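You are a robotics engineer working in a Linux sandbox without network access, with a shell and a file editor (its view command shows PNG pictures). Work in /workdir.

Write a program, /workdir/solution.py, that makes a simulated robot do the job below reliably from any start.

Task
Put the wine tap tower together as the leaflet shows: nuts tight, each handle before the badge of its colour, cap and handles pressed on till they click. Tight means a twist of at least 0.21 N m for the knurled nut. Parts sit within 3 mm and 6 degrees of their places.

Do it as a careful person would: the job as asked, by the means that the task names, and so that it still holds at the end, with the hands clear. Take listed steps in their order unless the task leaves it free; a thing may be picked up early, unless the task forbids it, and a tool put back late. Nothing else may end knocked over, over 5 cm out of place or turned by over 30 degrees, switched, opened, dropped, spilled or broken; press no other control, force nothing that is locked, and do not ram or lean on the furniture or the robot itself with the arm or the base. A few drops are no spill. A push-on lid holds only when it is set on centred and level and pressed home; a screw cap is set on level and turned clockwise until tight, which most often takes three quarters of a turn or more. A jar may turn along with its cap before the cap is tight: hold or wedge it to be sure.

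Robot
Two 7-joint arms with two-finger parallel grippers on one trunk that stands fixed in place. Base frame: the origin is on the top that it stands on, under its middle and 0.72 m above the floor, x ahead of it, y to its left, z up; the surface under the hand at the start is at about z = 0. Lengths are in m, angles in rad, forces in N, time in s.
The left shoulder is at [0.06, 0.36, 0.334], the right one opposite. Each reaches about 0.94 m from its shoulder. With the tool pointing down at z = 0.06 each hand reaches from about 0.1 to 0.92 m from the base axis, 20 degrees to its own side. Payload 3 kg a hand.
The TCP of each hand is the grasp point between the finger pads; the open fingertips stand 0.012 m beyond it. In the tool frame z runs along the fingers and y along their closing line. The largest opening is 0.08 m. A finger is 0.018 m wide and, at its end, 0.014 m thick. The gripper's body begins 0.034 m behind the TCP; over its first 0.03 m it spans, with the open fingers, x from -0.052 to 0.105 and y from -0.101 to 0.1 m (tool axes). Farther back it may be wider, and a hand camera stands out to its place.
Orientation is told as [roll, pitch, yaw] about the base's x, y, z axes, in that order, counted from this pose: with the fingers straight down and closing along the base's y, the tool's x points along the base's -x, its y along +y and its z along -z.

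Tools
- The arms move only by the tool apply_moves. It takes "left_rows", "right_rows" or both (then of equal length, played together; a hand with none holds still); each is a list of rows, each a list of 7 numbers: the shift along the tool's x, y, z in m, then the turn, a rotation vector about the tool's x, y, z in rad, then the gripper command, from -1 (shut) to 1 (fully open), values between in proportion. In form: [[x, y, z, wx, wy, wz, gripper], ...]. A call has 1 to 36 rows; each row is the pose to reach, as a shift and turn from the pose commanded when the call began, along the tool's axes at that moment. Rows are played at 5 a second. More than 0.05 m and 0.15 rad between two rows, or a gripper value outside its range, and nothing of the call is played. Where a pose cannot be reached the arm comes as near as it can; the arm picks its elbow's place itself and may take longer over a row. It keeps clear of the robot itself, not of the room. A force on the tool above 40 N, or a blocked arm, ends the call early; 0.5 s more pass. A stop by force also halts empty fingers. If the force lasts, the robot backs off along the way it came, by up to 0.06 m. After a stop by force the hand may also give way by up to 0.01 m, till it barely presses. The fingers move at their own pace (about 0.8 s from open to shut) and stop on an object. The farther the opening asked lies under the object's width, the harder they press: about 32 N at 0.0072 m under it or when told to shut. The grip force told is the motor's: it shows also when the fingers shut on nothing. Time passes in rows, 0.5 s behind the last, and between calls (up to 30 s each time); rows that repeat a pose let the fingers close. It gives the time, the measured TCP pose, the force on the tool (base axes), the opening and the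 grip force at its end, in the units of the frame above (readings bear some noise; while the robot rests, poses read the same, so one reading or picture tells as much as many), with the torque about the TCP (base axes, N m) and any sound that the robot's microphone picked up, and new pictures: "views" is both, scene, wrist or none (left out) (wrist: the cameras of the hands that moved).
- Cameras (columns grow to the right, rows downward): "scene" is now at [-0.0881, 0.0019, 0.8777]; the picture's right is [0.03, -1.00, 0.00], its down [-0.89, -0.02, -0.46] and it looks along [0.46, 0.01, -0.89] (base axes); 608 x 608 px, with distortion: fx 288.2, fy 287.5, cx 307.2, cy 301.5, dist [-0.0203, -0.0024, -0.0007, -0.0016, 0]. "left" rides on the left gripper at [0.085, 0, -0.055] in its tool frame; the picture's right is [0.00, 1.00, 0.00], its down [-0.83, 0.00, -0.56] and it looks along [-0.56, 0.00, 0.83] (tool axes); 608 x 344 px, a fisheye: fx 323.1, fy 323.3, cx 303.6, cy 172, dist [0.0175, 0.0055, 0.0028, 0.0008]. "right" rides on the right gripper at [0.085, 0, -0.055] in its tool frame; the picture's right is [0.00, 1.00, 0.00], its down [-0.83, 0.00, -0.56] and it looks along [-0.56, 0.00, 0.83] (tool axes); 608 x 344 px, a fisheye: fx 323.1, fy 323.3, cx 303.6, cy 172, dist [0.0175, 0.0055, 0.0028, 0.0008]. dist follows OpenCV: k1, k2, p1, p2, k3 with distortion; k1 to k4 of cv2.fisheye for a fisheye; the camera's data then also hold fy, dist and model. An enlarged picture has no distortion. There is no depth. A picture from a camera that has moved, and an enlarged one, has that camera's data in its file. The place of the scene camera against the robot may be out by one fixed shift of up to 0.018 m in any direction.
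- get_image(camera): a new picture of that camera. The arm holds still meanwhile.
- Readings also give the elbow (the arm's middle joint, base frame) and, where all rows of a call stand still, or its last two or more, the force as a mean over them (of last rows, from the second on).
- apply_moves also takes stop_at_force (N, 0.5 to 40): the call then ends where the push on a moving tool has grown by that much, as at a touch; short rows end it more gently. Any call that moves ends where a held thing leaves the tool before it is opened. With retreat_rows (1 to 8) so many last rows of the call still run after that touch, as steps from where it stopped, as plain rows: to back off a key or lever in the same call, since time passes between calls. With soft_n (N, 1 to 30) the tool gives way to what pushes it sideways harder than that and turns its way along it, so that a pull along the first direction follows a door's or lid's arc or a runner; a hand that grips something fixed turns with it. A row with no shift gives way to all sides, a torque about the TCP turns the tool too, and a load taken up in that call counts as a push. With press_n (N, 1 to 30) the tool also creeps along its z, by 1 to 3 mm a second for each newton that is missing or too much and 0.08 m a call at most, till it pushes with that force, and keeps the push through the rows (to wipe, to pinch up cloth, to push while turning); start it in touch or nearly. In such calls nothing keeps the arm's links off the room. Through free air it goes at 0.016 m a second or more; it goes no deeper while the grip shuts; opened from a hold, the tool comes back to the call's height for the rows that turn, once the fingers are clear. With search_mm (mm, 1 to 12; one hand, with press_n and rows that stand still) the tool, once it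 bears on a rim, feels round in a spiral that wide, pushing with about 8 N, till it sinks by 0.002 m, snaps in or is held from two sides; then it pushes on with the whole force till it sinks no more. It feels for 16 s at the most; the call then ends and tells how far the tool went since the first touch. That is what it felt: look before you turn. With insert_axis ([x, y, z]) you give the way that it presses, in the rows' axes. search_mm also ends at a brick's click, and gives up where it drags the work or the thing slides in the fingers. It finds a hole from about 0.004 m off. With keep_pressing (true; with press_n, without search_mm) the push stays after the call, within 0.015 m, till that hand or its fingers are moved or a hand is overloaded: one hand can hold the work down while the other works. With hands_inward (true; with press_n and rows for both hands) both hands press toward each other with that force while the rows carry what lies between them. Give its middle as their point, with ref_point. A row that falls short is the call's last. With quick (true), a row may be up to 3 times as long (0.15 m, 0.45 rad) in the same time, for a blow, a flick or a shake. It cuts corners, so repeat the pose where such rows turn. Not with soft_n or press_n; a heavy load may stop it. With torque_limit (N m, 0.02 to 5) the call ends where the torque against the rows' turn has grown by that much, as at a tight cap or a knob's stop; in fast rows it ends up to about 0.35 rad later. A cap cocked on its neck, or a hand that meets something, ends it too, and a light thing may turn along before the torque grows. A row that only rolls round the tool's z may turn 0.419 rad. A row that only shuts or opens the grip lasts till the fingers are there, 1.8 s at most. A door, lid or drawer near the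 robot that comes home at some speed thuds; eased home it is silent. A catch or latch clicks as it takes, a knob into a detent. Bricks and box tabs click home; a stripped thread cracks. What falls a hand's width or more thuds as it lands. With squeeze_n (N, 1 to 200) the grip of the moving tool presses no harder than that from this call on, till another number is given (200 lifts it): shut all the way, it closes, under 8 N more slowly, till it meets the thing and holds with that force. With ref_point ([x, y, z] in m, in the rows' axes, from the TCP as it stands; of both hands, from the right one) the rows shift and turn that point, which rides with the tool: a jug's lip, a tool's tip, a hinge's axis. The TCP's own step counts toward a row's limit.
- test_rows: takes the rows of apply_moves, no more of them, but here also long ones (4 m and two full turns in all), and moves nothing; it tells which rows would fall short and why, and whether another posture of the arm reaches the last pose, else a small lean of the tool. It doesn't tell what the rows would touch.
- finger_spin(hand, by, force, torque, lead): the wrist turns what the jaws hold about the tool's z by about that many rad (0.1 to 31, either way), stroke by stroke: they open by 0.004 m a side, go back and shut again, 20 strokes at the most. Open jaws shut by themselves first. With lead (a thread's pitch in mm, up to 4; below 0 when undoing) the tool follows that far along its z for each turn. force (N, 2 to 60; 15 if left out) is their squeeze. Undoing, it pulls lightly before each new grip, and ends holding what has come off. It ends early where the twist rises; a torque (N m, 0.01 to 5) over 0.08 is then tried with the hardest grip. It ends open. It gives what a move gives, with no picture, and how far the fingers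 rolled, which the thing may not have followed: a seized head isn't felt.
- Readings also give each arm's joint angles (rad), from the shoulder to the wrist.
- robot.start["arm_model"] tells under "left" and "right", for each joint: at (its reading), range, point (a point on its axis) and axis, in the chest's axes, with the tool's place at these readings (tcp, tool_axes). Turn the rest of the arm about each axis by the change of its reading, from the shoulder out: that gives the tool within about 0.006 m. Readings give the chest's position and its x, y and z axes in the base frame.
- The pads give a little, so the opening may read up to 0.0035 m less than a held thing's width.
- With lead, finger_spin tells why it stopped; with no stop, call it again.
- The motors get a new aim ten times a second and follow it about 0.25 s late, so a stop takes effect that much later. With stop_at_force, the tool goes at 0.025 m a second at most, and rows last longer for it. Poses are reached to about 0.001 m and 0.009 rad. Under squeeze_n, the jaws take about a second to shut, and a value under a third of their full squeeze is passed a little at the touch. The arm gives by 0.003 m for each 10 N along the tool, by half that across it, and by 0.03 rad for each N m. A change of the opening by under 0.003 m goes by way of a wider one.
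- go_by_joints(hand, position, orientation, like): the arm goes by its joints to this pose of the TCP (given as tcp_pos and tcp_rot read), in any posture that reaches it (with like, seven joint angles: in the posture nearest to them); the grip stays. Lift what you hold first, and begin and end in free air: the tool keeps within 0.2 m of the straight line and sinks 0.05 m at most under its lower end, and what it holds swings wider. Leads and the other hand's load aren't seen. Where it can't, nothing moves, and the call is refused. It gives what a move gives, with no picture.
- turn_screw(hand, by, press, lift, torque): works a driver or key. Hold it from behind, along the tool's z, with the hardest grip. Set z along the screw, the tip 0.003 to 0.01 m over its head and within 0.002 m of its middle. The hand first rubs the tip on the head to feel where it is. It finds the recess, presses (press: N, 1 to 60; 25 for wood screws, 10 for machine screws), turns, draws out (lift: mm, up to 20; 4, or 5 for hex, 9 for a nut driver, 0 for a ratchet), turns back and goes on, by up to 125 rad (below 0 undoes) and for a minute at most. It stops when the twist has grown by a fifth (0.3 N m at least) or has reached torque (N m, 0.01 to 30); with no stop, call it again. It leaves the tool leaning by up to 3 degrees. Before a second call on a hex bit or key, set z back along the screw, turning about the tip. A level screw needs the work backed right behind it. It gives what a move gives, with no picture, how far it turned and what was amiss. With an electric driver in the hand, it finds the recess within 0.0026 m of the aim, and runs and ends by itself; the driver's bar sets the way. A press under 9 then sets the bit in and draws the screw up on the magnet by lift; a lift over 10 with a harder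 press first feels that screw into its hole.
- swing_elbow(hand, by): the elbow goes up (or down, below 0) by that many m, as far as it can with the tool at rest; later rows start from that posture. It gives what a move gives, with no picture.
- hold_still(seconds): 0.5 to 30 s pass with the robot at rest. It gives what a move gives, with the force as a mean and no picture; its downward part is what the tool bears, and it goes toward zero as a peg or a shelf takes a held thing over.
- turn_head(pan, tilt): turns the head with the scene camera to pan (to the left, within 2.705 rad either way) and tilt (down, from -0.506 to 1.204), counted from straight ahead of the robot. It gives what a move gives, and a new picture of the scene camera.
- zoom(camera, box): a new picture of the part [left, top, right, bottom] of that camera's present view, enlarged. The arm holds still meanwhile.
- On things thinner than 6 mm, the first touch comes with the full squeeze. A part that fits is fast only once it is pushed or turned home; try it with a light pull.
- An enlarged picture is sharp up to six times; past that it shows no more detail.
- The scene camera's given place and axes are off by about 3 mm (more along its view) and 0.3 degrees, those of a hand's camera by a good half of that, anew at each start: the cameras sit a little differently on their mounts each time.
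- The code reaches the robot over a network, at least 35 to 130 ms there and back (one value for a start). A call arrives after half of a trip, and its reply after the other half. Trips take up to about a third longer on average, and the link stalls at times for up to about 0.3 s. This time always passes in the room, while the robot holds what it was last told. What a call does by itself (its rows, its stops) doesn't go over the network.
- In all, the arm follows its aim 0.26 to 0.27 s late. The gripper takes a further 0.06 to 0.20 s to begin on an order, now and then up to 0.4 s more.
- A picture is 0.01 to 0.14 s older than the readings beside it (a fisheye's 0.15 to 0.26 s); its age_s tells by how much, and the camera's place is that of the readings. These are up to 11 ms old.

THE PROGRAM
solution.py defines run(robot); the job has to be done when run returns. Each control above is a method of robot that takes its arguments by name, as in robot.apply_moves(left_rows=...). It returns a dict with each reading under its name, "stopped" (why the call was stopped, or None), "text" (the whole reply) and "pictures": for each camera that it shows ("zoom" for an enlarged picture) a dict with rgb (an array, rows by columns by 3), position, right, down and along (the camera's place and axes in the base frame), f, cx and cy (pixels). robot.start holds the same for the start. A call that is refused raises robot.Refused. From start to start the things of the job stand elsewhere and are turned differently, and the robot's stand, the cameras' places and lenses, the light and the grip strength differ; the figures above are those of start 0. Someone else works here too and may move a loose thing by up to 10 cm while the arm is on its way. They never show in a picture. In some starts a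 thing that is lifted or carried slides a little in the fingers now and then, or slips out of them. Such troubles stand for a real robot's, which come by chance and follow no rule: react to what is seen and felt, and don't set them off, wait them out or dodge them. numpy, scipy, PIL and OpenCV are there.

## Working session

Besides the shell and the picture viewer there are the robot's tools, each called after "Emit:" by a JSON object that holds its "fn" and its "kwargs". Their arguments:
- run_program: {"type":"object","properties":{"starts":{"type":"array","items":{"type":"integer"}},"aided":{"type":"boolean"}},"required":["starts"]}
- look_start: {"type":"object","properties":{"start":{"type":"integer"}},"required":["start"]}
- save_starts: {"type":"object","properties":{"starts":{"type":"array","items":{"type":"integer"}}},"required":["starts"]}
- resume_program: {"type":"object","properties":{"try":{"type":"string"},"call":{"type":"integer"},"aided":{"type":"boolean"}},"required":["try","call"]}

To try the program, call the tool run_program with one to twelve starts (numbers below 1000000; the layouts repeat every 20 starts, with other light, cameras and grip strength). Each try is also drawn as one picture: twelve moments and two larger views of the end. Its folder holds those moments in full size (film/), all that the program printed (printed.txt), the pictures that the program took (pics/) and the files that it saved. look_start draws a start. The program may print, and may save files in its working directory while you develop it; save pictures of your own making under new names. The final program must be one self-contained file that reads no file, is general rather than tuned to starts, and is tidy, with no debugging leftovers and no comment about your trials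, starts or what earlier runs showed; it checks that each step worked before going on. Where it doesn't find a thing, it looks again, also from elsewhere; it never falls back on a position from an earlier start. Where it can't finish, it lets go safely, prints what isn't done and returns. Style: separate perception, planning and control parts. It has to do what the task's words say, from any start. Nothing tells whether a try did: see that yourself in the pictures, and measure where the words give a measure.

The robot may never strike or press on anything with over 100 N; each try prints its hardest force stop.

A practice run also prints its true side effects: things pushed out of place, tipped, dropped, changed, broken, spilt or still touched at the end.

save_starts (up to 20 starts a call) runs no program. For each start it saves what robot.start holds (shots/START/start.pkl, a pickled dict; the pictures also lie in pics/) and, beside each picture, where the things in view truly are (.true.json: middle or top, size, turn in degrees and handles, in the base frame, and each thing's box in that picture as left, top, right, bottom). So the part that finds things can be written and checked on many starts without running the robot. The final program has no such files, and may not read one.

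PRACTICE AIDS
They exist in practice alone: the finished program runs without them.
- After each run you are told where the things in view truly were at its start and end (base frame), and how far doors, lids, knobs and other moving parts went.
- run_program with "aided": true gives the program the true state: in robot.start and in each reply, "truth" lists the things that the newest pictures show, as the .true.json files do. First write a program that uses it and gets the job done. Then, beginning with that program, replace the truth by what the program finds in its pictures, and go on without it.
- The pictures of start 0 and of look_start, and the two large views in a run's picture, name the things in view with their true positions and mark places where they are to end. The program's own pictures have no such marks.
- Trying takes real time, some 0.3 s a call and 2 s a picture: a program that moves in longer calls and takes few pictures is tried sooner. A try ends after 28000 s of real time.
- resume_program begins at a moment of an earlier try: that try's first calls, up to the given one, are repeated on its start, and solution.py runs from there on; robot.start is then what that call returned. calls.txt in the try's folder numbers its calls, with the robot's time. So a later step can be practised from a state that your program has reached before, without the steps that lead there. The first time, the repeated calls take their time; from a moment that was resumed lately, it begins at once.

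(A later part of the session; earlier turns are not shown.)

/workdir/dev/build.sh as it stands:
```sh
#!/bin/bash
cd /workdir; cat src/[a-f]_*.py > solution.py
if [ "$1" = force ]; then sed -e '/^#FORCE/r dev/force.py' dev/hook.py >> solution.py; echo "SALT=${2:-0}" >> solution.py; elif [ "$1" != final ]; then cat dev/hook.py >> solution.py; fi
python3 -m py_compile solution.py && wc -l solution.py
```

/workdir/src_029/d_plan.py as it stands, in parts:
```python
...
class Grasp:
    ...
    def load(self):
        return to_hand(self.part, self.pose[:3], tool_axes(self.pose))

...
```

Emit:
{"fn": "run_program", "kwargs": {"starts": [124,125,126,127,128,129,130,131,132,133,134,135], "aided": false}}

```text
start 124: the program ran to its end; ended at 1430 s after 999 calls; force stops 1, the hardest at 40 N; side effects: none; picture: runs/040_start124/film.png
truly, at the start (base frame, m): brass lever middle [0.344, 0.448, 0.038], turned -90.0 degrees; nylon washer middle [0.301, 0.404, 0.012], turned -80.0 degrees; brass lever middle [0.344, 0.396, 0.038], turned -90.0 degrees; nylon washer middle [0.264, 0.396, 0.02], turned -90.0 degrees; brass lever middle [0.344, 0.344, 0.038], turned -90.0 degrees; nylon washer middle [0.297, 0.355, 0.012], turned -83.0 degrees; brass lever middle [0.344, 0.292, 0.038], turned -90.0 degrees; nylon washer middle [0.298, 0.306, 0.012], turned -85.0 degrees; knurled nut middle [0.265, -0.19, 0.019], turned -83.0 degrees; green handle middle [0.324, -0.296, 0.048], turned -90.0 degrees; knurled nut middle [0.246, -0.244, 0.019], turned -87.0 degrees; yellow handle middle [0.324, -0.192, 0.048], turned -90.0 degrees; knurled nut middle [0.244, -0.296, 0.019], turned -90.0 degrees; pink handle middle [0.324, -0.348, 0.048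], turned -90.0 degrees; knurled nut middle [0.235, -0.358, 0.019], turned -89.0 degrees; red handle middle [0.324, -0.244, 0.048], turned -90.0 degrees
truly, at the end (base frame, m): brass lever middle [0.334, 0.094, 0.212], turned -83.0 degrees; nylon washer middle [0.334, 0.006, 0.208], turned -7.0 degrees; brass lever middle [0.334, 0.181, 0.212], turned -84.0 degrees; nylon washer middle [0.334, 0.182, 0.208], turned -157.0 degrees; brass lever middle [0.334, -0.082, 0.212], turned -89.0 degrees; nylon washer middle [0.334, 0.094, 0.208], turned -134.0 degrees; brass lever middle [0.334, 0.007, 0.212], turned -68.0 degrees; nylon washer middle [0.334, -0.083, 0.208], turned -155.0 degrees; knurled nut middle [0.334, 0.094, 0.206], turned 21.0 degrees; green handle middle [0.334, 0.181, 0.261], turned -90.0 degrees; knurled nut middle [0.334, -0.082, 0.206], turned 28.0 degrees; yellow handle middle [0.334, 0.094, 0.261], turned -136.0 degrees; knurled nut middle [0.334, 0.006, 0.206], turned -122.0 degrees; pink handle middle [0.334, 0.007, 0.261], turned -104.0 degrees; knurled nut middle [0.334, 0.182, 0.206], turned -150.0 degrees; red handle middle [0.334, -0.082, 0.261], turned -89.0 degrees
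done: the cap
  the lever slipped out of the fingers
done: the lever of tap 1
done: the washer of tap 1
  the nut is no longer where it was
  the left arm cannot come down to the nut
done: the nut of tap 1
done: the lever of tap 2
done: the lever of tap 3
  the lever is moved to a free place first
done: the lever of tap 4
done: the washer of tap 2
done: the washer of tap 3
done: the washer of tap 4
done: the nut of tap 2
  the left arm cannot come down to the nut
done: the nut of tap 3
done: the nut of tap 4
done: the handle of tap 1
done: the handle of tap 2
done: the handle of tap 3
done: the handle of tap 4

start 125: the program ran to its end; ended at 1303 s after 919 calls; force stops 1, the hardest at 40 N; side effects: none; picture: runs/040_start125/film.png
truly, at the start (base frame, m): brass lever middle [0.344, 0.448, 0.038], turned -90.0 degrees; nylon washer middle [0.307, 0.436, 0.012], turned -120.0 degrees; brass lever middle [0.344, 0.396, 0.038], turned -90.0 degrees; nylon washer middle [0.307, 0.337, 0.012], turned -97.0 degrees; brass lever middle [0.344, 0.344, 0.038], turned -90.0 degrees; nylon washer middle [0.266, 0.329, 0.016], turned -87.0 degrees; brass lever middle [0.344, 0.292, 0.038], turned -90.0 degrees; nylon washer middle [0.264, 0.292, 0.02], turned -90.0 degrees; knurled nut middle [0.257, -0.196, 0.019], turned -89.0 degrees; green handle middle [0.324, -0.296, 0.048], turned -90.0 degrees; knurled nut middle [0.244, -0.244, 0.019], turned -90.0 degrees; yellow handle middle [0.324, -0.192, 0.048], turned -90.0 degrees; knurled nut middle [0.249, -0.297, 0.019], turned -94.0 degrees; pink handle middle [0.324, -0.348, 0.048], turned -90.0 degrees; knurled nut middle [0.257, -0.358, 0.019], turned -84.0 degrees; red handle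 middle [0.324, -0.244, 0.048], turned -90.0 degrees
truly, at the end (base frame, m): brass lever middle [0.334, 0.094, 0.212], turned -89.0 degrees; nylon washer middle [0.334, 0.007, 0.208], turned -74.0 degrees; brass lever middle [0.334, 0.006, 0.212], turned -112.0 degrees; nylon washer middle [0.334, 0.094, 0.208], turned 176.0 degrees; brass lever middle [0.335, 0.182, 0.212], turned -90.0 degrees; nylon washer middle [0.334, -0.081, 0.208], turned -9.0 degrees; brass lever middle [0.334, -0.082, 0.212], turned -90.0 degrees; nylon washer middle [0.335, 0.181, 0.208], turned -57.0 degrees; knurled nut middle [0.334, 0.094, 0.206], turned -100.0 degrees; green handle middle [0.335, 0.182, 0.261], turned -90.0 degrees; knurled nut middle [0.334, 0.182, 0.206], turned -123.0 degrees; yellow handle middle [0.334, 0.094, 0.261], turned -138.0 degrees; knurled nut middle [0.334, 0.006, 0.206], turned -103.0 degrees; pink handle middle [0.334, 0.006, 0.261], turned -90.0 degrees; knurled nut middle [0.334, -0.082, 0.206], turned -127.0 degrees; red handle middle [0.334, -0.082, 0.261], turned -85.0 degrees
done: the cap
done: the lever of tap 1
done: the washer of tap 1
  the left arm cannot come down to the nut
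done: the nut of tap 1
  the lever slipped out of the fingers
done: the lever of tap 2
done: the lever of tap 3
done: the lever of tap 4
  the washer is no longer where it was
done: the washer of tap 2
done: the washer of tap 3
done: the washer of tap 4
done: the nut of tap 2
done: the nut of tap 3
  the left arm cannot come down to the nut
done: the nut of tap 4
done: the handle of tap 1
done: the handle of tap 2
done: the handle of tap 3
done: the handle of tap 4

start 126: the program ran to its end; ended at 1260 s after 857 calls; force stops 0; side effects: none; picture: runs/040_start126/film.png
truly, at the start (base frame, m): brass lever middle [0.344, 0.448, 0.038], turned -90.0 degrees; nylon washer middle [0.292, 0.433, 0.012], turned -83.0 degrees; brass lever middle [0.344, 0.396, 0.038], turned -90.0 degrees; nylon washer middle [0.304, 0.39, 0.012], turned -97.0 degrees; brass lever middle [0.344, 0.344, 0.038], turned -90.0 degrees; nylon washer middle [0.293, 0.345, 0.012], turned -89.0 degrees; brass lever middle [0.344, 0.292, 0.038], turned -90.0 degrees; nylon washer middle [0.294, 0.305, 0.012], turned -94.0 degrees; knurled nut middle [0.257, -0.197, 0.019], turned -92.0 degrees; green handle middle [0.324, -0.296, 0.048], turned -90.0 degrees; knurled nut middle [0.266, -0.246, 0.019], turned -91.0 degrees; yellow handle middle [0.324, -0.192, 0.048], turned -90.0 degrees; knurled nut middle [0.25, -0.295, 0.019], turned -87.0 degrees; pink handle middle [0.324, -0.348, 0.048], turned -90.0 degrees; knurled nut middle [0.251, -0.351, 0.019], turned -105.0 degrees; red handle middle [0.324, -0.244, 0.048], turned -90.0 degrees
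truly, at the end (base frame, m): brass lever middle [0.334, 0.006, 0.212], turned -90.0 degrees; nylon washer middle [0.334, 0.182, 0.208], turned -72.0 degrees; brass lever middle [0.334, 0.094, 0.212], turned -90.0 degrees; nylon washer middle [0.334, 0.094, 0.208], turned -166.0 degrees; brass lever middle [0.334, 0.182, 0.212], turned -91.0 degrees; nylon washer middle [0.334, -0.082, 0.208], turned -89.0 degrees; brass lever middle [0.334, -0.082, 0.212], turned -91.0 degrees; nylon washer middle [0.334, 0.006, 0.208], turned -96.0 degrees; knurled nut middle [0.334, 0.182, 0.206], turned -100.0 degrees; green handle middle [0.334, 0.182, 0.261], turned -89.0 degrees; knurled nut middle [0.334, -0.082, 0.206], turned -124.0 degrees; yellow handle middle [0.334, 0.094, 0.261], turned -147.0 degrees; knurled nut middle [0.334, 0.006, 0.206], turned -98.0 degrees; pink handle middle [0.334, 0.006, 0.261], turned -90.0 degrees; knurled nut middle [0.334, 0.094, 0.206], turned -149.0 degrees; red handle middle [0.334, -0.082, 0.261], turned -90.0 degrees
done: the cap
done: the lever of tap 1
done: the washer of tap 1
done: the nut of tap 1
done: the lever of tap 2
done: the lever of tap 3
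done: the lever of tap 4
done: the washer of tap 2
done: the washer of tap 3
done: the washer of tap 4
  the left arm cannot come down to the nut
done: the nut of tap 2
done: the nut of tap 3
done: the nut of tap 4
done: the handle of tap 1
done: the handle of tap 2
done: the handle of tap 3
done: the handle of tap 4

start 127: the program ran to its end; ended at 1173 s after 822 calls; force stops 0; side effects: none; picture: runs/040_start127/film.png
truly, at the start (base frame, m): brass lever middle [0.344, 0.448, 0.038], turned -90.0 degrees; nylon washer middle [0.276, 0.432, 0.012], turned -91.0 degrees; brass lever middle [0.344, 0.396, 0.038], turned -90.0 degrees; nylon washer middle [0.302, 0.359, 0.012], turned -101.0 degrees; brass lever middle [0.344, 0.344, 0.038], turned -90.0 degrees; nylon washer middle [0.264, 0.344, 0.02], turned -90.0 degrees; brass lever middle [0.344, 0.292, 0.038], turned -90.0 degrees; nylon washer middle [0.307, 0.31, 0.012], turned -69.0 degrees; knurled nut middle [0.266, -0.181, 0.019], turned -93.0 degrees; green handle middle [0.324, -0.296, 0.048], turned -90.0 degrees; knurled nut middle [0.237, -0.237, 0.019], turned -88.0 degrees; yellow handle middle [0.324, -0.192, 0.048], turned -90.0 degrees; knurled nut middle [0.242, -0.292, 0.019], turned -99.0 degrees; pink handle middle [0.324, -0.348, 0.048], turned -90.0 degrees; knurled nut middle [0.26, -0.347, 0.019], turned -92.0 degrees; red handle middle [0.324, -0.244, 0.048], turned -90.0 degrees
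truly, at the end (base frame, m): brass lever middle [0.334, 0.006, 0.212], turned -90.0 degrees; nylon washer middle [0.334, -0.082, 0.208], turned -127.0 degrees; brass lever middle [0.334, 0.094, 0.212], turned -89.0 degrees; nylon washer middle [0.334, 0.094, 0.208], turned -171.0 degrees; brass lever middle [0.334, 0.182, 0.212], turned -89.0 degrees; nylon washer middle [0.335, 0.182, 0.208], turned -160.0 degrees; brass lever middle [0.333, -0.082, 0.212], turned -92.0 degrees; nylon washer middle [0.334, 0.006, 0.208], turned -69.0 degrees; knurled nut middle [0.334, 0.006, 0.206], turned -34.0 degrees; green handle middle [0.334, 0.182, 0.261], turned -90.0 degrees; knurled nut middle [0.334, 0.182, 0.206], turned -99.0 degrees; yellow handle middle [0.334, 0.094, 0.261], turned -147.0 degrees; knurled nut middle [0.334, 0.094, 0.206], turned -108.0 degrees; pink handle middle [0.334, 0.006, 0.261], turned -90.0 degrees; knurled nut middle [0.334, -0.082, 0.206], turned -142.0 degrees; red handle middle [0.333, -0.082, 0.261], turned -89.0 degrees
done: the cap
done: the lever of tap 1
done: the washer of tap 1
done: the nut of tap 1
done: the lever of tap 2
done: the lever of tap 3
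done: the lever of tap 4
done: the washer of tap 2
done: the washer of tap 3
done: the washer of tap 4
done: the nut of tap 2
done: the nut of tap 3
done: the nut of tap 4
done: the handle of tap 1
done: the handle of tap 2
done: the handle of tap 3
done: the handle of tap 4

start 128: the program ran to its end; ended at 1295 s after 853 calls; force stops 0; side effects: none; picture: runs/040_start128/film.png
truly, at the start (base frame, m): brass lever middle [0.344, 0.448, 0.038], turned -90.0 degrees; nylon washer middle [0.304, 0.438, 0.012], turned -88.0 degrees; brass lever middle [0.344, 0.396, 0.038], turned -90.0 degrees; nylon washer middle [0.3, 0.393, 0.012], turned -99.0 degrees; brass lever middle [0.344, 0.344, 0.038], turned -90.0 degrees; nylon washer middle [0.28, 0.339, 0.012], turned -88.0 degrees; brass lever middle [0.344, 0.292, 0.038], turned -90.0 degrees; nylon washer middle [0.264, 0.292, 0.02], turned -90.0 degrees; knurled nut middle [0.237, -0.181, 0.019], turned -94.0 degrees; green handle middle [0.324, -0.296, 0.048], turned -90.0 degrees; knurled nut middle [0.252, -0.243, 0.019], turned -96.0 degrees; yellow handle middle [0.324, -0.192, 0.048], turned -90.0 degrees; knurled nut middle [0.237, -0.295, 0.019], turned -88.0 degrees; pink handle middle [0.324, -0.348, 0.048], turned -90.0 degrees; knurled nut middle [0.248, -0.351, 0.019], turned -90.0 degrees; red handle middle [0.324, -0.244, 0.048], turned -90.0 degrees
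truly, at the end (base frame, m): brass lever middle [0.334, 0.007, 0.212], turned -90.0 degrees; nylon washer middle [0.334, 0.094, 0.208], turned -63.0 degrees; brass lever middle [0.334, 0.095, 0.212], turned -102.0 degrees; nylon washer middle [0.334, -0.082, 0.208], turned 121.0 degrees; brass lever middle [0.334, 0.182, 0.212], turned -90.0 degrees; nylon washer middle [0.335, 0.007, 0.208], turned -77.0 degrees; brass lever middle [0.334, -0.082, 0.212], turned -87.0 degrees; nylon washer middle [0.334, 0.182, 0.208], turned -56.0 degrees; knurled nut middle [0.334, 0.182, 0.206], turned -104.0 degrees; green handle middle [0.334, 0.182, 0.261], turned -89.0 degrees; knurled nut middle [0.334, 0.094, 0.206], turned -105.0 degrees; yellow handle middle [0.334, 0.095, 0.261], turned -135.0 degrees; knurled nut middle [0.334, 0.006, 0.206], turned -98.0 degrees; pink handle middle [0.334, 0.007, 0.261], turned -89.0 degrees; knurled nut middle [0.334, -0.082, 0.206], turned -134.0 degrees; red handle middle [0.334, -0.082, 0.261], turned -90.0 degrees
done: the cap
done: the lever of tap 1
done: the washer of tap 1
done: the nut of tap 1
done: the lever of tap 2
done: the lever of tap 3
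done: the lever of tap 4
  the washer is no longer where it was
done: the washer of tap 2
done: the washer of tap 3
done: the washer of tap 4
done: the nut of tap 2
  the left arm cannot come down to the nut
done: the nut of tap 3
done: the nut of tap 4
done: the handle of tap 1
done: the handle of tap 2
done: the handle of tap 3
done: the handle of tap 4

start 129: the program ran to its end; ended at 1265 s after 889 calls; force stops 0; side effects: none; picture: runs/040_start129/film.png
truly, at the start (base frame, m): brass lever middle [0.344, 0.448, 0.038], turned -90.0 degrees; nylon washer middle [0.309, 0.422, 0.012], turned -94.0 degrees; brass lever middle [0.344, 0.396, 0.038], turned -90.0 degrees; nylon washer middle [0.301, 0.315, 0.012], turned -81.0 degrees; brass lever middle [0.344, 0.344, 0.038], turned -90.0 degrees; nylon washer middle [0.303, 0.355, 0.012], turned -91.0 degrees; brass lever middle [0.344, 0.292, 0.038], turned -90.0 degrees; nylon washer middle [0.264, 0.292, 0.02], turned -90.0 degrees; knurled nut middle [0.252, -0.187, 0.019], turned -85.0 degrees; green handle middle [0.324, -0.296, 0.048], turned -90.0 degrees; knurled nut middle [0.249, -0.243, 0.019], turned -87.0 degrees; yellow handle middle [0.324, -0.192, 0.048], turned -90.0 degrees; knurled nut middle [0.239, -0.294, 0.019], turned -84.0 degrees; pink handle middle [0.324, -0.348, 0.048], turned -90.0 degrees; knurled nut middle [0.241, -0.354, 0.019], turned -87.0 degrees; red handle middle [0.324, -0.244, 0.048], turned -90.0 degrees
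truly, at the end (base frame, m): brass lever middle [0.334, 0.007, 0.212], turned -90.0 degrees; nylon washer middle [0.334, 0.094, 0.208], turned -94.0 degrees; brass lever middle [0.334, 0.094, 0.212], turned -91.0 degrees; nylon washer middle [0.334, 0.007, 0.208], turned -126.0 degrees; brass lever middle [0.334, 0.182, 0.212], turned -89.0 degrees; nylon washer middle [0.334, -0.082, 0.208], turned -149.0 degrees; brass lever middle [0.334, -0.082, 0.212], turned -91.0 degrees; nylon washer middle [0.334, 0.182, 0.208], turned -55.0 degrees; knurled nut middle [0.334, 0.182, 0.206], turned -95.0 degrees; green handle middle [0.334, 0.182, 0.261], turned -90.0 degrees; knurled nut middle [0.334, 0.094, 0.206], turned -112.0 degrees; yellow handle middle [0.334, 0.094, 0.261], turned -147.0 degrees; knurled nut middle [0.334, 0.006, 0.206], turned -84.0 degrees; pink handle middle [0.334, 0.007, 0.261], turned -90.0 degrees; knurled nut middle [0.334, -0.082, 0.206], turned 26.0 degrees; red handle middle [0.334, -0.082, 0.261], turned -90.0 degrees
done: the cap
done: the lever of tap 1
done: the washer of tap 1
done: the nut of tap 1
done: the lever of tap 2
done: the lever of tap 3
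done: the lever of tap 4
done: the washer of tap 2
done: the washer of tap 3
done: the washer of tap 4
  the nut is no longer where it was
done: the nut of tap 2
done: the nut of tap 3
  the nut is no longer where it was
done: the nut of tap 4
done: the handle of tap 1
done: the handle of tap 2
done: the handle of tap 3
done: the handle of tap 4

start 130: the program ran to its end; ended at 1488 s after 1008 calls; force stops 0; side effects: none; picture: runs/040_start130/film.png
truly, at the start (base frame, m): brass lever middle [0.344, 0.448, 0.038], turned -90.0 degrees; nylon washer middle [0.309, 0.44, 0.012], turned -103.0 degrees; brass lever middle [0.344, 0.396, 0.038], turned -90.0 degrees; nylon washer middle [0.299, 0.391, 0.012], turned -95.0 degrees; brass lever middle [0.344, 0.344, 0.038], turned -90.0 degrees; nylon washer middle [0.308, 0.336, 0.012], turned -109.0 degrees; brass lever middle [0.344, 0.292, 0.038], turned -90.0 degrees; nylon washer middle [0.264, 0.31, 0.012], turned -89.0 degrees; knurled nut middle [0.253, -0.19, 0.019], turned -109.0 degrees; green handle middle [0.324, -0.296, 0.048], turned -90.0 degrees; knurled nut middle [0.245, -0.248, 0.019], turned -88.0 degrees; yellow handle middle [0.324, -0.192, 0.048], turned -90.0 degrees; knurled nut middle [0.236, -0.297, 0.019], turned -86.0 degrees; pink handle middle [0.324, -0.348, 0.048], turned -90.0 degrees; knurled nut middle [0.252, -0.353, 0.019], turned -97.0 degrees; red handle middle [0.324, -0.244, 0.048], turned -90.0 degrees
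truly, at the end (base frame, m): brass lever middle [0.334, 0.006, 0.212], turned -91.0 degrees; nylon washer middle [0.334, 0.006, 0.208], turned -104.0 degrees; brass lever middle [0.334, 0.093, 0.212], turned -90.0 degrees; nylon washer middle [0.334, -0.082, 0.208], turned -152.0 degrees; brass lever middle [0.334, 0.182, 0.212], turned -89.0 degrees; nylon washer middle [0.334, 0.094, 0.208], turned -110.0 degrees; brass lever middle [0.334, -0.082, 0.212], turned -91.0 degrees; nylon washer middle [0.334, 0.182, 0.208], turned -124.0 degrees; knurled nut middle [0.334, 0.006, 0.206], turned -149.0 degrees; green handle middle [0.334, 0.182, 0.261], turned -90.0 degrees; knurled nut middle [0.334, 0.182, 0.206], turned -121.0 degrees; yellow handle middle [0.334, 0.093, 0.261], turned -147.0 degrees; knurled nut middle [0.334, -0.082, 0.206], turned 33.0 degrees; pink handle middle [0.334, 0.006, 0.261], turned -90.0 degrees; knurled nut middle [0.334, 0.094, 0.206], turned -158.0 degrees; red handle middle [0.334, -0.082, 0.261], turned -90.0 degrees
done: the cap
done: the lever of tap 1
done: the washer of tap 1
  the nut is no longer where it was
done: the nut of tap 1
done: the lever of tap 2
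done: the lever of tap 3
done: the lever of tap 4
done: the washer of tap 2
done: the washer of tap 3
done: the washer of tap 4
  the left arm cannot come down to the nut
done: the nut of tap 2
done: the nut of tap 3
  the left arm cannot come down to the nut
  the left arm cannot come down to the nut
  the left arm cannot come down to the nut
  the nut is moved to a free place first
done: the nut of tap 4
done: the handle of tap 1
done: the handle of tap 2
done: the handle of tap 3
done: the handle of tap 4

start 131: the program ran to its end; ended at 1329 s after 864 calls; force stops 0; side effects: none; picture: runs/040_start131/film.png
truly, at the start (base frame, m): brass lever middle [0.344, 0.448, 0.038], turned -90.0 degrees; nylon washer middle [0.264, 0.448, 0.02], turned -90.0 degrees; brass lever middle [0.344, 0.396, 0.038], turned -90.0 degrees; nylon washer middle [0.282, 0.384, 0.012], turned -82.0 degrees; brass lever middle [0.344, 0.344, 0.038], turned -90.0 degrees; nylon washer middle [0.264, 0.344, 0.02], turned -90.0 degrees; brass lever middle [0.344, 0.292, 0.038], turned -90.0 degrees; nylon washer middle [0.302, 0.336, 0.012], turned -87.0 degrees; knurled nut middle [0.26, -0.191, 0.019], turned -101.0 degrees; green handle middle [0.324, -0.296, 0.048], turned -90.0 degrees; knurled nut middle [0.244, -0.244, 0.019], turned -90.0 degrees; yellow handle middle [0.324, -0.192, 0.048], turned -90.0 degrees; knurled nut middle [0.271, -0.293, 0.019], turned -86.0 degrees; pink handle middle [0.324, -0.348, 0.048], turned -90.0 degrees; knurled nut middle [0.252, -0.348, 0.019], turned -87.0 degrees; red handle middle [0.324, -0.244, 0.048], turned -90.0 degrees
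truly, at the end (base frame, m): brass lever middle [0.334, 0.006, 0.212], turned -89.0 degrees; nylon washer middle [0.334, 0.006, 0.208], turned 155.0 degrees; brass lever middle [0.334, 0.094, 0.212], turned -78.0 degrees; nylon washer middle [0.334, -0.082, 0.208], turned -71.0 degrees; brass lever middle [0.333, 0.182, 0.212], turned -89.0 degrees; nylon washer middle [0.334, 0.182, 0.208], turned -161.0 degrees; brass lever middle [0.334, -0.082, 0.212], turned -87.0 degrees; nylon washer middle [0.334, 0.094, 0.208], turned -134.0 degrees; knurled nut middle [0.334, 0.094, 0.206], turned -116.0 degrees; green handle middle [0.333, 0.182, 0.261], turned -89.0 degrees; knurled nut middle [0.334, 0.182, 0.206], turned -134.0 degrees; yellow handle middle [0.334, 0.094, 0.261], turned -136.0 degrees; knurled nut middle [0.334, -0.082, 0.206], turned -141.0 degrees; pink handle middle [0.334, 0.006, 0.261], turned -90.0 degrees; knurled nut middle [0.334, 0.006, 0.206], turned -117.0 degrees; red handle middle [0.334, -0.082, 0.261], turned -90.0 degrees
done: the cap
done: the lever of tap 1
done: the washer of tap 1
done: the nut of tap 1
done: the lever of tap 2
done: the lever of tap 3
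done: the lever of tap 4
done: the washer of tap 2
done: the washer of tap 3
done: the washer of tap 4
done: the nut of tap 2
done: the nut of tap 3
done: the nut of tap 4
done: the handle of tap 1
done: the handle of tap 2
done: the handle of tap 3
done: the handle of tap 4

start 132: the program ran to its end; ended at 1166 s after 827 calls; force stops 0; side effects: none; picture: runs/040_start132/film.png
truly, at the start (base frame, m): brass lever middle [0.344, 0.448, 0.038], turned -90.0 degrees; nylon washer middle [0.3, 0.409, 0.012], turned -81.0 degrees; brass lever middle [0.344, 0.396, 0.038], turned -90.0 degrees; nylon washer middle [0.264, 0.396, 0.02], turned -90.0 degrees; brass lever middle [0.344, 0.344, 0.038], turned -90.0 degrees; nylon washer middle [0.307, 0.303, 0.012], turned -108.0 degrees; brass lever middle [0.344, 0.292, 0.038], turned -90.0 degrees; nylon washer middle [0.312, 0.351, 0.012], turned -90.0 degrees; knurled nut middle [0.274, -0.183, 0.019], turned -92.0 degrees; green handle middle [0.324, -0.296, 0.048], turned -90.0 degrees; knurled nut middle [0.254, -0.236, 0.019], turned -80.0 degrees; yellow handle middle [0.324, -0.192, 0.048], turned -90.0 degrees; knurled nut middle [0.249, -0.292, 0.019], turned -86.0 degrees; pink handle middle [0.324, -0.348, 0.048], turned -90.0 degrees; knurled nut middle [0.237, -0.348, 0.019], turned -82.0 degrees; red handle middle [0.324, -0.244, 0.048], turned -90.0 degrees
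truly, at the end (base frame, m): brass lever middle [0.334, 0.006, 0.212], turned -91.0 degrees; nylon washer middle [0.334, 0.006, 0.208], turned -24.0 degrees; brass lever middle [0.334, 0.094, 0.212], turned -91.0 degrees; nylon washer middle [0.334, 0.182, 0.208], turned -113.0 degrees; brass lever middle [0.334, 0.182, 0.212], turned -90.0 degrees; nylon washer middle [0.335, -0.082, 0.208], turned -108.0 degrees; brass lever middle [0.334, -0.082, 0.212], turned -90.0 degrees; nylon washer middle [0.334, 0.094, 0.208], turned -78.0 degrees; knurled nut middle [0.334, -0.082, 0.206], turned 12.0 degrees; green handle middle [0.334, 0.182, 0.261], turned -89.0 degrees; knurled nut middle [0.334, 0.182, 0.206], turned -89.0 degrees; yellow handle middle [0.334, 0.094, 0.261], turned -136.0 degrees; knurled nut middle [0.334, 0.094, 0.206], turned -96.0 degrees; pink handle middle [0.334, 0.006, 0.261], turned -90.0 degrees; knurled nut middle [0.334, 0.006, 0.206], turned -117.0 degrees; red handle middle [0.334, -0.082, 0.261], turned -90.0 degrees
done: the cap
done: the lever of tap 1
done: the washer of tap 1
done: the nut of tap 1
done: the lever of tap 2
done: the lever of tap 3
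done: the lever of tap 4
done: the washer of tap 2
done: the washer of tap 3
done: the washer of tap 4
done: the nut of tap 2
done: the nut of tap 3
done: the nut of tap 4
done: the handle of tap 1
done: the handle of tap 2
done: the handle of tap 3
done: the handle of tap 4

start 133: the program ran to its end; ended at 1394 s after 930 calls; force stops 1, the hardest at 40 N; side effects: none; picture: runs/040_start133/film.png
truly, at the start (base frame, m): brass lever middle [0.344, 0.448, 0.038], turned -90.0 degrees; nylon washer middle [0.297, 0.445, 0.012], turned -95.0 degrees; brass lever middle [0.344, 0.396, 0.038], turned -90.0 degrees; nylon washer middle [0.278, 0.393, 0.016], turned -99.0 degrees; brass lever middle [0.344, 0.344, 0.038], turned -90.0 degrees; nylon washer middle [0.264, 0.344, 0.02], turned -90.0 degrees; brass lever middle [0.344, 0.292, 0.038], turned -90.0 degrees; nylon washer middle [0.303, 0.329, 0.012], turned -93.0 degrees; knurled nut middle [0.244, -0.192, 0.019], turned -90.0 degrees; green handle middle [0.324, -0.296, 0.048], turned -90.0 degrees; knurled nut middle [0.244, -0.244, 0.019], turned -90.0 degrees; yellow handle middle [0.324, -0.192, 0.048], turned -90.0 degrees; knurled nut middle [0.267, -0.296, 0.019], turned -96.0 degrees; pink handle middle [0.324, -0.348, 0.048], turned -90.0 degrees; knurled nut middle [0.276, -0.346, 0.019], turned -93.0 degrees; red handle middle [0.324, -0.244, 0.048], turned -90.0 degrees
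truly, at the end (base frame, m): brass lever middle [0.334, 0.006, 0.212], turned -89.0 degrees; nylon washer middle [0.334, -0.082, 0.208], turned -96.0 degrees; brass lever middle [0.334, 0.094, 0.212], turned -58.0 degrees; nylon washer middle [0.334, 0.094, 0.208], turned -102.0 degrees; brass lever middle [0.334, 0.182, 0.212], turned -90.0 degrees; nylon washer middle [0.334, 0.182, 0.208], turned -160.0 degrees; brass lever middle [0.334, -0.082, 0.212], turned -89.0 degrees; nylon washer middle [0.334, 0.006, 0.208], turned -94.0 degrees; knurled nut middle [0.334, 0.182, 0.206], turned -100.0 degrees; green handle middle [0.334, 0.182, 0.261], turned -90.0 degrees; knurled nut middle [0.334, 0.094, 0.206], turned 31.0 degrees; yellow handle middle [0.334, 0.094, 0.261], turned -136.0 degrees; knurled nut middle [0.334, 0.006, 0.206], turned -127.0 degrees; pink handle middle [0.334, 0.006, 0.261], turned -90.0 degrees; knurled nut middle [0.334, -0.082, 0.206], turned 5.0 degrees; red handle middle [0.334, -0.082, 0.261], turned -90.0 degrees
done: the cap
done: the lever of tap 1
done: the washer of tap 1
done: the nut of tap 1
done: the lever of tap 2
done: the lever of tap 3
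done: the lever of tap 4
done: the washer of tap 2
done: the washer of tap 3
done: the washer of tap 4
  the nut is no longer where it was
done: the nut of tap 2
  the nut is no longer where it was
done: the nut of tap 3
  the nut is no longer where it was
done: the nut of tap 4
done: the handle of tap 1
done: the handle of tap 2
done: the handle of tap 3
done: the handle of tap 4

start 134: the program ran to its end; ended at 1217 s after 844 calls; force stops 0; side effects: none; picture: runs/040_start134/film.png
truly, at the start (base frame, m): brass lever middle [0.344, 0.448, 0.038], turned -90.0 degrees; nylon washer middle [0.302, 0.442, 0.012], turned -83.0 degrees; brass lever middle [0.344, 0.396, 0.038], turned -90.0 degrees; nylon washer middle [0.306, 0.364, 0.012], turned -77.0 degrees; brass lever middle [0.344, 0.344, 0.038], turned -90.0 degrees; nylon washer middle [0.264, 0.344, 0.02], turned -90.0 degrees; brass lever middle [0.344, 0.292, 0.038], turned -90.0 degrees; nylon washer middle [0.287, 0.296, 0.012], turned -79.0 degrees; knurled nut middle [0.278, -0.194, 0.019], turned -94.0 degrees; green handle middle [0.324, -0.296, 0.048], turned -90.0 degrees; knurled nut middle [0.258, -0.244, 0.019], turned -96.0 degrees; yellow handle middle [0.324, -0.192, 0.048], turned -90.0 degrees; knurled nut middle [0.244, -0.296, 0.019], turned -90.0 degrees; pink handle middle [0.324, -0.348, 0.048], turned -90.0 degrees; knurled nut middle [0.271, -0.345, 0.019], turned -87.0 degrees; red handle middle [0.324, -0.244, 0.048], turned -90.0 degrees
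truly, at the end (base frame, m): brass lever middle [0.334, 0.006, 0.212], turned -88.0 degrees; nylon washer middle [0.334, 0.006, 0.208], turned -82.0 degrees; brass lever middle [0.334, 0.094, 0.212], turned -90.0 degrees; nylon washer middle [0.334, 0.093, 0.208], turned -146.0 degrees; brass lever middle [0.334, 0.182, 0.212], turned -81.0 degrees; nylon washer middle [0.334, 0.182, 0.208], turned -90.0 degrees; brass lever middle [0.334, -0.081, 0.212], turned -90.0 degrees; nylon washer middle [0.334, -0.082, 0.208], turned -161.0 degrees; knurled nut middle [0.334, 0.006, 0.206], turned -157.0 degrees; green handle middle [0.334, 0.182, 0.261], turned -90.0 degrees; knurled nut middle [0.334, 0.094, 0.206], turned -109.0 degrees; yellow handle middle [0.334, 0.094, 0.261], turned -147.0 degrees; knurled nut middle [0.334, 0.182, 0.206], turned -101.0 degrees; pink handle middle [0.334, 0.006, 0.261], turned -89.0 degrees; knurled nut middle [0.334, -0.082, 0.206], turned 6.0 degrees; red handle middle [0.334, -0.081, 0.261], turned -90.0 degrees
done: the cap
done: the lever of tap 1
done: the washer of tap 1
done: the nut of tap 1
done: the lever of tap 2
done: the lever of tap 3
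done: the lever of tap 4
done: the washer of tap 2
done: the washer of tap 3
done: the washer of tap 4
done: the nut of tap 2
done: the nut of tap 3
done: the nut of tap 4
done: the handle of tap 1
done: the handle of tap 2
done: the handle of tap 3
done: the handle of tap 4

start 135: the program ran to its end; ended at 1258 s after 883 calls; force stops 0; side effects: none; picture: runs/040_start135/film.png
truly, at the start (base frame, m): brass lever middle [0.344, 0.448, 0.038], turned -90.0 degrees; nylon washer middle [0.307, 0.372, 0.012], turned -92.0 degrees; brass lever middle [0.344, 0.396, 0.038], turned -90.0 degrees; nylon washer middle [0.302, 0.412, 0.012], turned -101.0 degrees; brass lever middle [0.344, 0.344, 0.038], turned -90.0 degrees; nylon washer middle [0.299, 0.302, 0.012], turned -89.0 degrees; brass lever middle [0.344, 0.292, 0.038], turned -90.0 degrees; nylon washer middle [0.264, 0.292, 0.02], turned -90.0 degrees; knurled nut middle [0.264, -0.189, 0.019], turned -83.0 degrees; green handle middle [0.324, -0.296, 0.048], turned -90.0 degrees; knurled nut middle [0.25, -0.239, 0.019], turned -84.0 degrees; yellow handle middle [0.324, -0.192, 0.048], turned -90.0 degrees; knurled nut middle [0.247, -0.295, 0.019], turned -86.0 degrees; pink handle middle [0.324, -0.348, 0.048], turned -90.0 degrees; knurled nut middle [0.257, -0.345, 0.019], turned -95.0 degrees; red handle middle [0.324, -0.244, 0.048], turned -90.0 degrees
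truly, at the end (base frame, m): brass lever middle [0.333, 0.006, 0.212], turned -87.0 degrees; nylon washer middle [0.333, 0.006, 0.208], turned -72.0 degrees; brass lever middle [0.334, 0.094, 0.212], turned -89.0 degrees; nylon washer middle [0.334, 0.093, 0.208], turned -135.0 degrees; brass lever middle [0.334, 0.182, 0.212], turned -90.0 degrees; nylon washer middle [0.334, -0.082, 0.208], turned -88.0 degrees; brass lever middle [0.334, -0.082, 0.212], turned -91.0 degrees; nylon washer middle [0.334, 0.182, 0.208], turned -55.0 degrees; knurled nut middle [0.334, 0.006, 0.206], turned -27.0 degrees; green handle middle [0.334, 0.182, 0.261], turned -90.0 degrees; knurled nut middle [0.334, 0.182, 0.206], turned -97.0 degrees; yellow handle middle [0.334, 0.094, 0.261], turned -147.0 degrees; knurled nut middle [0.334, 0.094, 0.206], turned -96.0 degrees; pink handle middle [0.333, 0.006, 0.261], turned -79.0 degrees; knurled nut middle [0.334, -0.082, 0.206], turned -104.0 degrees; red handle middle [0.334, -0.082, 0.261], turned -89.0 degrees
done: the cap
done: the lever of tap 1
done: the washer of tap 1
done: the nut of tap 1
done: the lever of tap 2
done: the lever of tap 3
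done: the lever of tap 4
  the washer is no longer where it was
done: the washer of tap 2
done: the washer of tap 3
done: the washer of tap 4
done: the nut of tap 2
done: the nut of tap 3
  the left arm cannot come down to the nut
done: the nut of tap 4
done: the handle of tap 1
done: the handle of tap 2
done: the handle of tap 3
done: the handle of tap 4
```

```bash
cd /workdir && for s in 124 125 133; do awk 'NF>4' runs/040_start$s/calls.txt | head -5; done; grep -h "passed its limit" runs/03[0-8]_*/printed.txt | cut -c1-120 | head; python3 - <<'E'
import cv2,glob,json,numpy as np,os
ims=[]
for d in sorted(glob.glob('runs/040_*')):
    js=sorted(glob.glob(d+'/pics/*_zoom.json'),key=lambda f:int(os.path.basename(f).split('_')[0]))
    sc=[f for f in js if json.load(open(f))['position'][0]<0.05][-2]
    c=json.load(open(sc)); im=cv2.imread(sc[:-4]+'png')
    p=np.array([0.40,0.05,0.243])-c['position']; l=[p@np.array(c[k]) for k in ('right','down','along')]
    u,v=int(c['cx']+c['f']*l[0]/l[2]),int(c['cy']+c['f']*l[1]/l[2])
    im=cv2.copyMakeBorder(im,200,200,200,200,0)
    x=im[v+200-100:v+200+100,u+200-150:u+200+110].copy(); cv2.putText(x,d[-3:],(5,20),0,0.7,(0,255,255),2); ims.append(x)
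cv2.imwrite('/tmp/m.png',np.vstack([np.hstack(ims[i:i+4]) for i in range(0,12,4)]))
E
```

```text
[ 653 1387.3]    > stopped (right hand): the force on the tool passed its limit at 40 N (the readings are from after the
[ 653 1387.3]    gbj right stopped (right hand): the force on the tool passed its limit at 40 N (the readings are from a
[ 290  521.8]    > stopped in row 11 (right hand): the force on the tool passed its limit at 40 N (the readings are from
[ 396  754.6]    > stopped in row 1 (left hand): the force on the tool passed its limit at 40 N (the readings are from a
[ 274  456.5]    > stopped in row 3 (left hand): the force on the tool passed its limit at 40 N (the readings are from a
[1458 2607.8]    > stopped in row 9 (right hand): the force on the tool passed its limit at 40 N (the readings are from 
[ 274  429.2]    > stopped in row 1 (left hand): the force on the tool passed its limit at 40 N (the readings are from a
[ 353  586.1]    > stopped in row 9 (left hand): the force on the tool passed its limit at 40 N (the readings are from a
[ 362  603.8]    > stopped in row 1 (left hand): the force on the tool passed its limit at 40 N (the readings are from a
[ 990 1996.7]    > stopped in row 8 (left hand): the force on the tool passed its limit at 40 N (the readings are from a
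```

View /tmp/m.png

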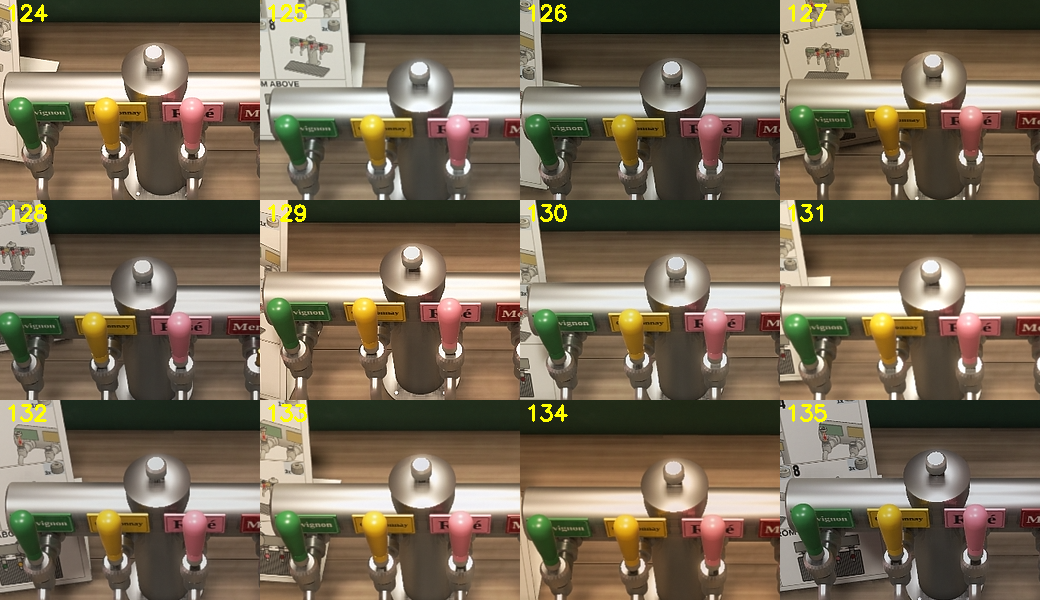

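```bash
cd /workdir && cmp solution.py final_039.py && bash dev/build.sh
```

```text
2549 solution.py
```

Emit:
{"fn": "run_program", "kwargs": {"starts": [124,125,133], "aided": true}}

```text
start 124: the program ran to its end; ended at 1340 s after 934 calls; force stops 0; side effects: none; picture: runs/041_start124/film.png
truly, at the start (base frame, m): brass lever middle [0.344, 0.448, 0.038], turned -90.0 degrees; nylon washer middle [0.301, 0.404, 0.012], turned -80.0 degrees; brass lever middle [0.344, 0.396, 0.038], turned -90.0 degrees; nylon washer middle [0.264, 0.396, 0.02], turned -90.0 degrees; brass lever middle [0.344, 0.344, 0.038], turned -90.0 degrees; nylon washer middle [0.297, 0.355, 0.012], turned -83.0 degrees; brass lever middle [0.344, 0.292, 0.038], turned -90.0 degrees; nylon washer middle [0.298, 0.306, 0.012], turned -85.0 degrees; knurled nut middle [0.265, -0.19, 0.019], turned -83.0 degrees; green handle middle [0.324, -0.296, 0.048], turned -90.0 degrees; knurled nut middle [0.246, -0.244, 0.019], turned -87.0 degrees; yellow handle middle [0.324, -0.192, 0.048], turned -90.0 degrees; knurled nut middle [0.244, -0.296, 0.019], turned -90.0 degrees; pink handle middle [0.324, -0.348, 0.048], turned -90.0 degrees; knurled nut middle [0.235, -0.358, 0.019], turned -89.0 degrees; red handle middle [0.324, -0.244, 0.048], turned -90.0 degrees
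truly, at the end (base frame, m): brass lever middle [0.334, 0.007, 0.212], turned -87.0 degrees; nylon washer middle [0.335, -0.082, 0.208], turned -87.0 degrees; brass lever middle [0.334, 0.094, 0.212], turned -90.0 degrees; nylon washer middle [0.334, 0.183, 0.208], turned -103.0 degrees; brass lever middle [0.334, 0.182, 0.212], turned -90.0 degrees; nylon washer middle [0.334, 0.094, 0.208], turned -151.0 degrees; brass lever middle [0.334, -0.082, 0.212], turned -90.0 degrees; nylon washer middle [0.334, 0.006, 0.208], turned 28.0 degrees; knurled nut middle [0.334, -0.082, 0.206], turned 20.0 degrees; green handle middle [0.334, 0.182, 0.261], turned -89.0 degrees; knurled nut middle [0.334, 0.094, 0.206], turned -96.0 degrees; yellow handle middle [0.334, 0.094, 0.261], turned -135.0 degrees; knurled nut middle [0.334, 0.006, 0.206], turned -107.0 degrees; pink handle middle [0.334, 0.007, 0.261], turned -90.0 degrees; knurled nut middle [0.334, 0.182, 0.206], turned -132.0 degrees; red handle middle [0.334, -0.082, 0.261], turned -90.0 degrees

start 125: the program ran to its end; ended at 1299 s after 902 calls; force stops 0; side effects: none; picture: runs/041_start125/film.png
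truly, at the start (base frame, m): brass lever middle [0.344, 0.448, 0.038], turned -90.0 degrees; nylon washer middle [0.307, 0.436, 0.012], turned -120.0 degrees; brass lever middle [0.344, 0.396, 0.038], turned -90.0 degrees; nylon washer middle [0.307, 0.337, 0.012], turned -97.0 degrees; brass lever middle [0.344, 0.344, 0.038], turned -90.0 degrees; nylon washer middle [0.266, 0.329, 0.016], turned -87.0 degrees; brass lever middle [0.344, 0.292, 0.038], turned -90.0 degrees; nylon washer middle [0.264, 0.292, 0.02], turned -90.0 degrees; knurled nut middle [0.257, -0.196, 0.019], turned -89.0 degrees; green handle middle [0.324, -0.296, 0.048], turned -90.0 degrees; knurled nut middle [0.244, -0.244, 0.019], turned -90.0 degrees; yellow handle middle [0.324, -0.192, 0.048], turned -90.0 degrees; knurled nut middle [0.249, -0.297, 0.019], turned -94.0 degrees; pink handle middle [0.324, -0.348, 0.048], turned -90.0 degrees; knurled nut middle [0.257, -0.358, 0.019], turned -84.0 degrees; red handle middle [0.324, -0.244, 0.048], turned -90.0 degrees
truly, at the end (base frame, m): brass lever middle [0.334, 0.094, 0.212], turned -90.0 degrees; nylon washer middle [0.334, 0.006, 0.208], turned -130.0 degrees; brass lever middle [0.335, 0.182, 0.212], turned -90.0 degrees; nylon washer middle [0.334, 0.094, 0.208], turned -156.0 degrees; brass lever middle [0.334, -0.082, 0.212], turned 127.0 degrees; nylon washer middle [0.334, -0.082, 0.208], turned -126.0 degrees; brass lever middle [0.334, 0.006, 0.212], turned -67.0 degrees; nylon washer middle [0.335, 0.182, 0.208], turned -55.0 degrees; knurled nut middle [0.334, 0.006, 0.206], turned -92.0 degrees; green handle middle [0.335, 0.182, 0.261], turned -89.0 degrees; knurled nut middle [0.334, 0.094, 0.206],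 turned -125.0 degrees; yellow handle middle [0.334, 0.094, 0.261], turned -147.0 degrees; knurled nut middle [0.334, 0.182, 0.206], turned -105.0 degrees; pink handle middle [0.334, 0.006, 0.261], turned -90.0 degrees; knurled nut middle [0.334, -0.082, 0.206], turned -145.0 degrees; red handle middle [0.334, -0.082, 0.261], turned -90.0 degrees

start 133: the program ran to its end; ended at 1318 s after 917 calls; force stops 0; side effects: none; picture: runs/041_start133/film.png
truly, at the start (base frame, m): brass lever middle [0.344, 0.448, 0.038], turned -90.0 degrees; nylon washer middle [0.297, 0.445, 0.012], turned -95.0 degrees; brass lever middle [0.344, 0.396, 0.038], turned -90.0 degrees; nylon washer middle [0.278, 0.393, 0.016], turned -99.0 degrees; brass lever middle [0.344, 0.344, 0.038], turned -90.0 degrees; nylon washer middle [0.264, 0.344, 0.02], turned -90.0 degrees; brass lever middle [0.344, 0.292, 0.038], turned -90.0 degrees; nylon washer middle [0.303, 0.329, 0.012], turned -93.0 degrees; knurled nut middle [0.244, -0.192, 0.019], turned -90.0 degrees; green handle middle [0.324, -0.296, 0.048], turned -90.0 degrees; knurled nut middle [0.244, -0.244, 0.019], turned -90.0 degrees; yellow handle middle [0.324, -0.192, 0.048], turned -90.0 degrees; knurled nut middle [0.267, -0.296, 0.019], turned -96.0 degrees; pink handle middle [0.324, -0.348, 0.048], turned -90.0 degrees; knurled nut middle [0.276, -0.346, 0.019], turned -93.0 degrees; red handle middle [0.324, -0.244, 0.048], turned -90.0 degrees
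truly, at the end (base frame, m): brass lever middle [0.334, 0.006, 0.212], turned -90.0 degrees; nylon washer middle [0.334, -0.082, 0.208], turned -96.0 degrees; brass lever middle [0.334, 0.094, 0.212], turned -102.0 degrees; nylon washer middle [0.333, 0.094, 0.208], turned -99.0 degrees; brass lever middle [0.334, 0.182, 0.212], turned -89.0 degrees; nylon washer middle [0.334, 0.182, 0.208], turned -160.0 degrees; brass lever middle [0.334, -0.082, 0.212], turned -90.0 degrees; nylon washer middle [0.334, 0.006, 0.208], turned -94.0 degrees; knurled nut middle [0.334, 0.182, 0.206], turned -100.0 degrees; green handle middle [0.334, 0.182, 0.261], turned -90.0 degrees; knurled nut middle [0.334, 0.094, 0.206], turned -99.0 degrees; yellow handle middle [0.334, 0.094, 0.261], turned -136.0 degrees; knurled nut middle [0.334, 0.006, 0.206], turned -128.0 degrees; pink handle middle [0.334, 0.006, 0.261], turned -90.0 degrees; knurled nut middle [0.334, -0.082, 0.206], turned 7.0 degrees; red handle middle [0.334, -0.082, 0.261], turned -89.0 degrees
```

```bash
cd /workdir && cp final_039.py solution.py && grep -h -B7 -A4 "passed its limit at [34][0-9] N" runs/041_*/printed.txt | cut -c1-190 | head -70
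```

```text
(no output)
```

```bash
cd /workdir && cat > dev/seq.py <<'E'
import sys
def seq(run):
    c=[l.split() for l in open(f'/workdir/runs/{run}/calls.txt')]
    t=[0]+[float(x[1]) for x in c]
    return [(int(x[0]),x[3],t[i+1]-t[i]) for i,x in enumerate(c)]
def blocks(run):
    out,cur=[],[]
    for n,name,d in seq(run):
        if name=='apply_moves': cur.append((n,d))
        else:
            if len(cur)>=4: out.append(cur)
            cur=[]
    return out
for run in sys.argv[1:]:
    print(run)
    for b in blocks(run): print(' ',b[0][0],' '.join(f'{d*10:.0f}' for _,d in b[1:]))
E
python3 dev/seq.py 040_start133 | cut -c1-230; grep -n "def call\|^Link.call\|stopped" dev/hook.py | head
```

```text
040_start133
  89 8 12 22
  98 21 100 14 18 16 10
  116 8 8 10 21
  126 8 8 8 8 16 8 34 15 16 10
  147 8 9 10 22
  157 45 12 16 10
  174 8 8 7 8 8 10 22
  187 8 8 16 8 10 8 7 48 15 16 10
  201 14 18 35 18 23 8 8 8 7 14 36 10 22 8 14 36 22 21 8 16 36 15 22 7 14 38 14 22 8 14 36 20 22 8 12 30 18 18 8 10 97 15 10 8 10 13 10 16 10
  261 8 8 8 8 24 8 8 10 22
  276 33 10 16 10
  291 24 10 19
  300 16 8 32 12 16 10
  317 8 8 8 10 22
  329 7 8 8 8 16 8 8 8 8 8 30 138 16 15 10
  363 8 16 41 172 17 15 10
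  390 16 8 8 46 10 16 10
  415 48 10 16 10
  451 8 8 8 24 8 8 8 8 8 10 22
  468 8 8 8 16 8 8 8 48 12 16 10
  482 14 8 14 32 14 20 8 14 32 16 20 8 14 33 14 20 8 14 32 14 21 8 14 31 17 20 7 15 31 17 19 8 8 14 32 14 20 14 36 12 18 7 9 10 78 10 10 8 12 86 10 10 8 14 9 10 8 10 78 14 10 7 14 10 10 7 12 12 10 8 8 10 10 10 16 10
  591 8 8 10 22
  602 8 8 16 8 8 8 8 8 48 10 16 10
  617 14 18 22 12 14 14 29 25 16 14 22 10 16 8 8 14 22 14 16 8 14 22 14 16 8 8 14 22 16 14 8 14 22 10 15 9 7 14 22 12 17 8 8 8 12 22 10 16 8 8 8 8 14 23 16 16 8 8 14 22 9 14 8 14 26 16 16 8 8 8 10 46 12 8 8 10 27 12 16 10
  730 16 8 24 8 10 22
  742 8 16 8 8 46 10 16 10
  753 14 7 14 37 12 22 8 14 36 12 22 12 36 14 22 8 8 14 36 16 22 8 14 41 14 23 14 36 19 22 8 14 27 10 16 8 10 55 12 8 8 10 57 12 16 10
  810 8 8 8 26 8 8 8 8 8 10 22
  826 16 32 14 19 16 10
  844 8 8 9 26 11 22
  856 16 8 8 7 8 8 31 14 20 16 10
  885 8 29 14 14 16 10
  902 8 8 8 25 9 7 8 8 12 22
  917 16 8 8 8 8 8 33 14 14 16 10
40:        if l.startswith('heard') or 'out of reach' in l or (l.startswith('stopped') and 'by as much' not in l and 'torque grew' not in l and 'it sank' not in l): _p('   >',l[:170])
```

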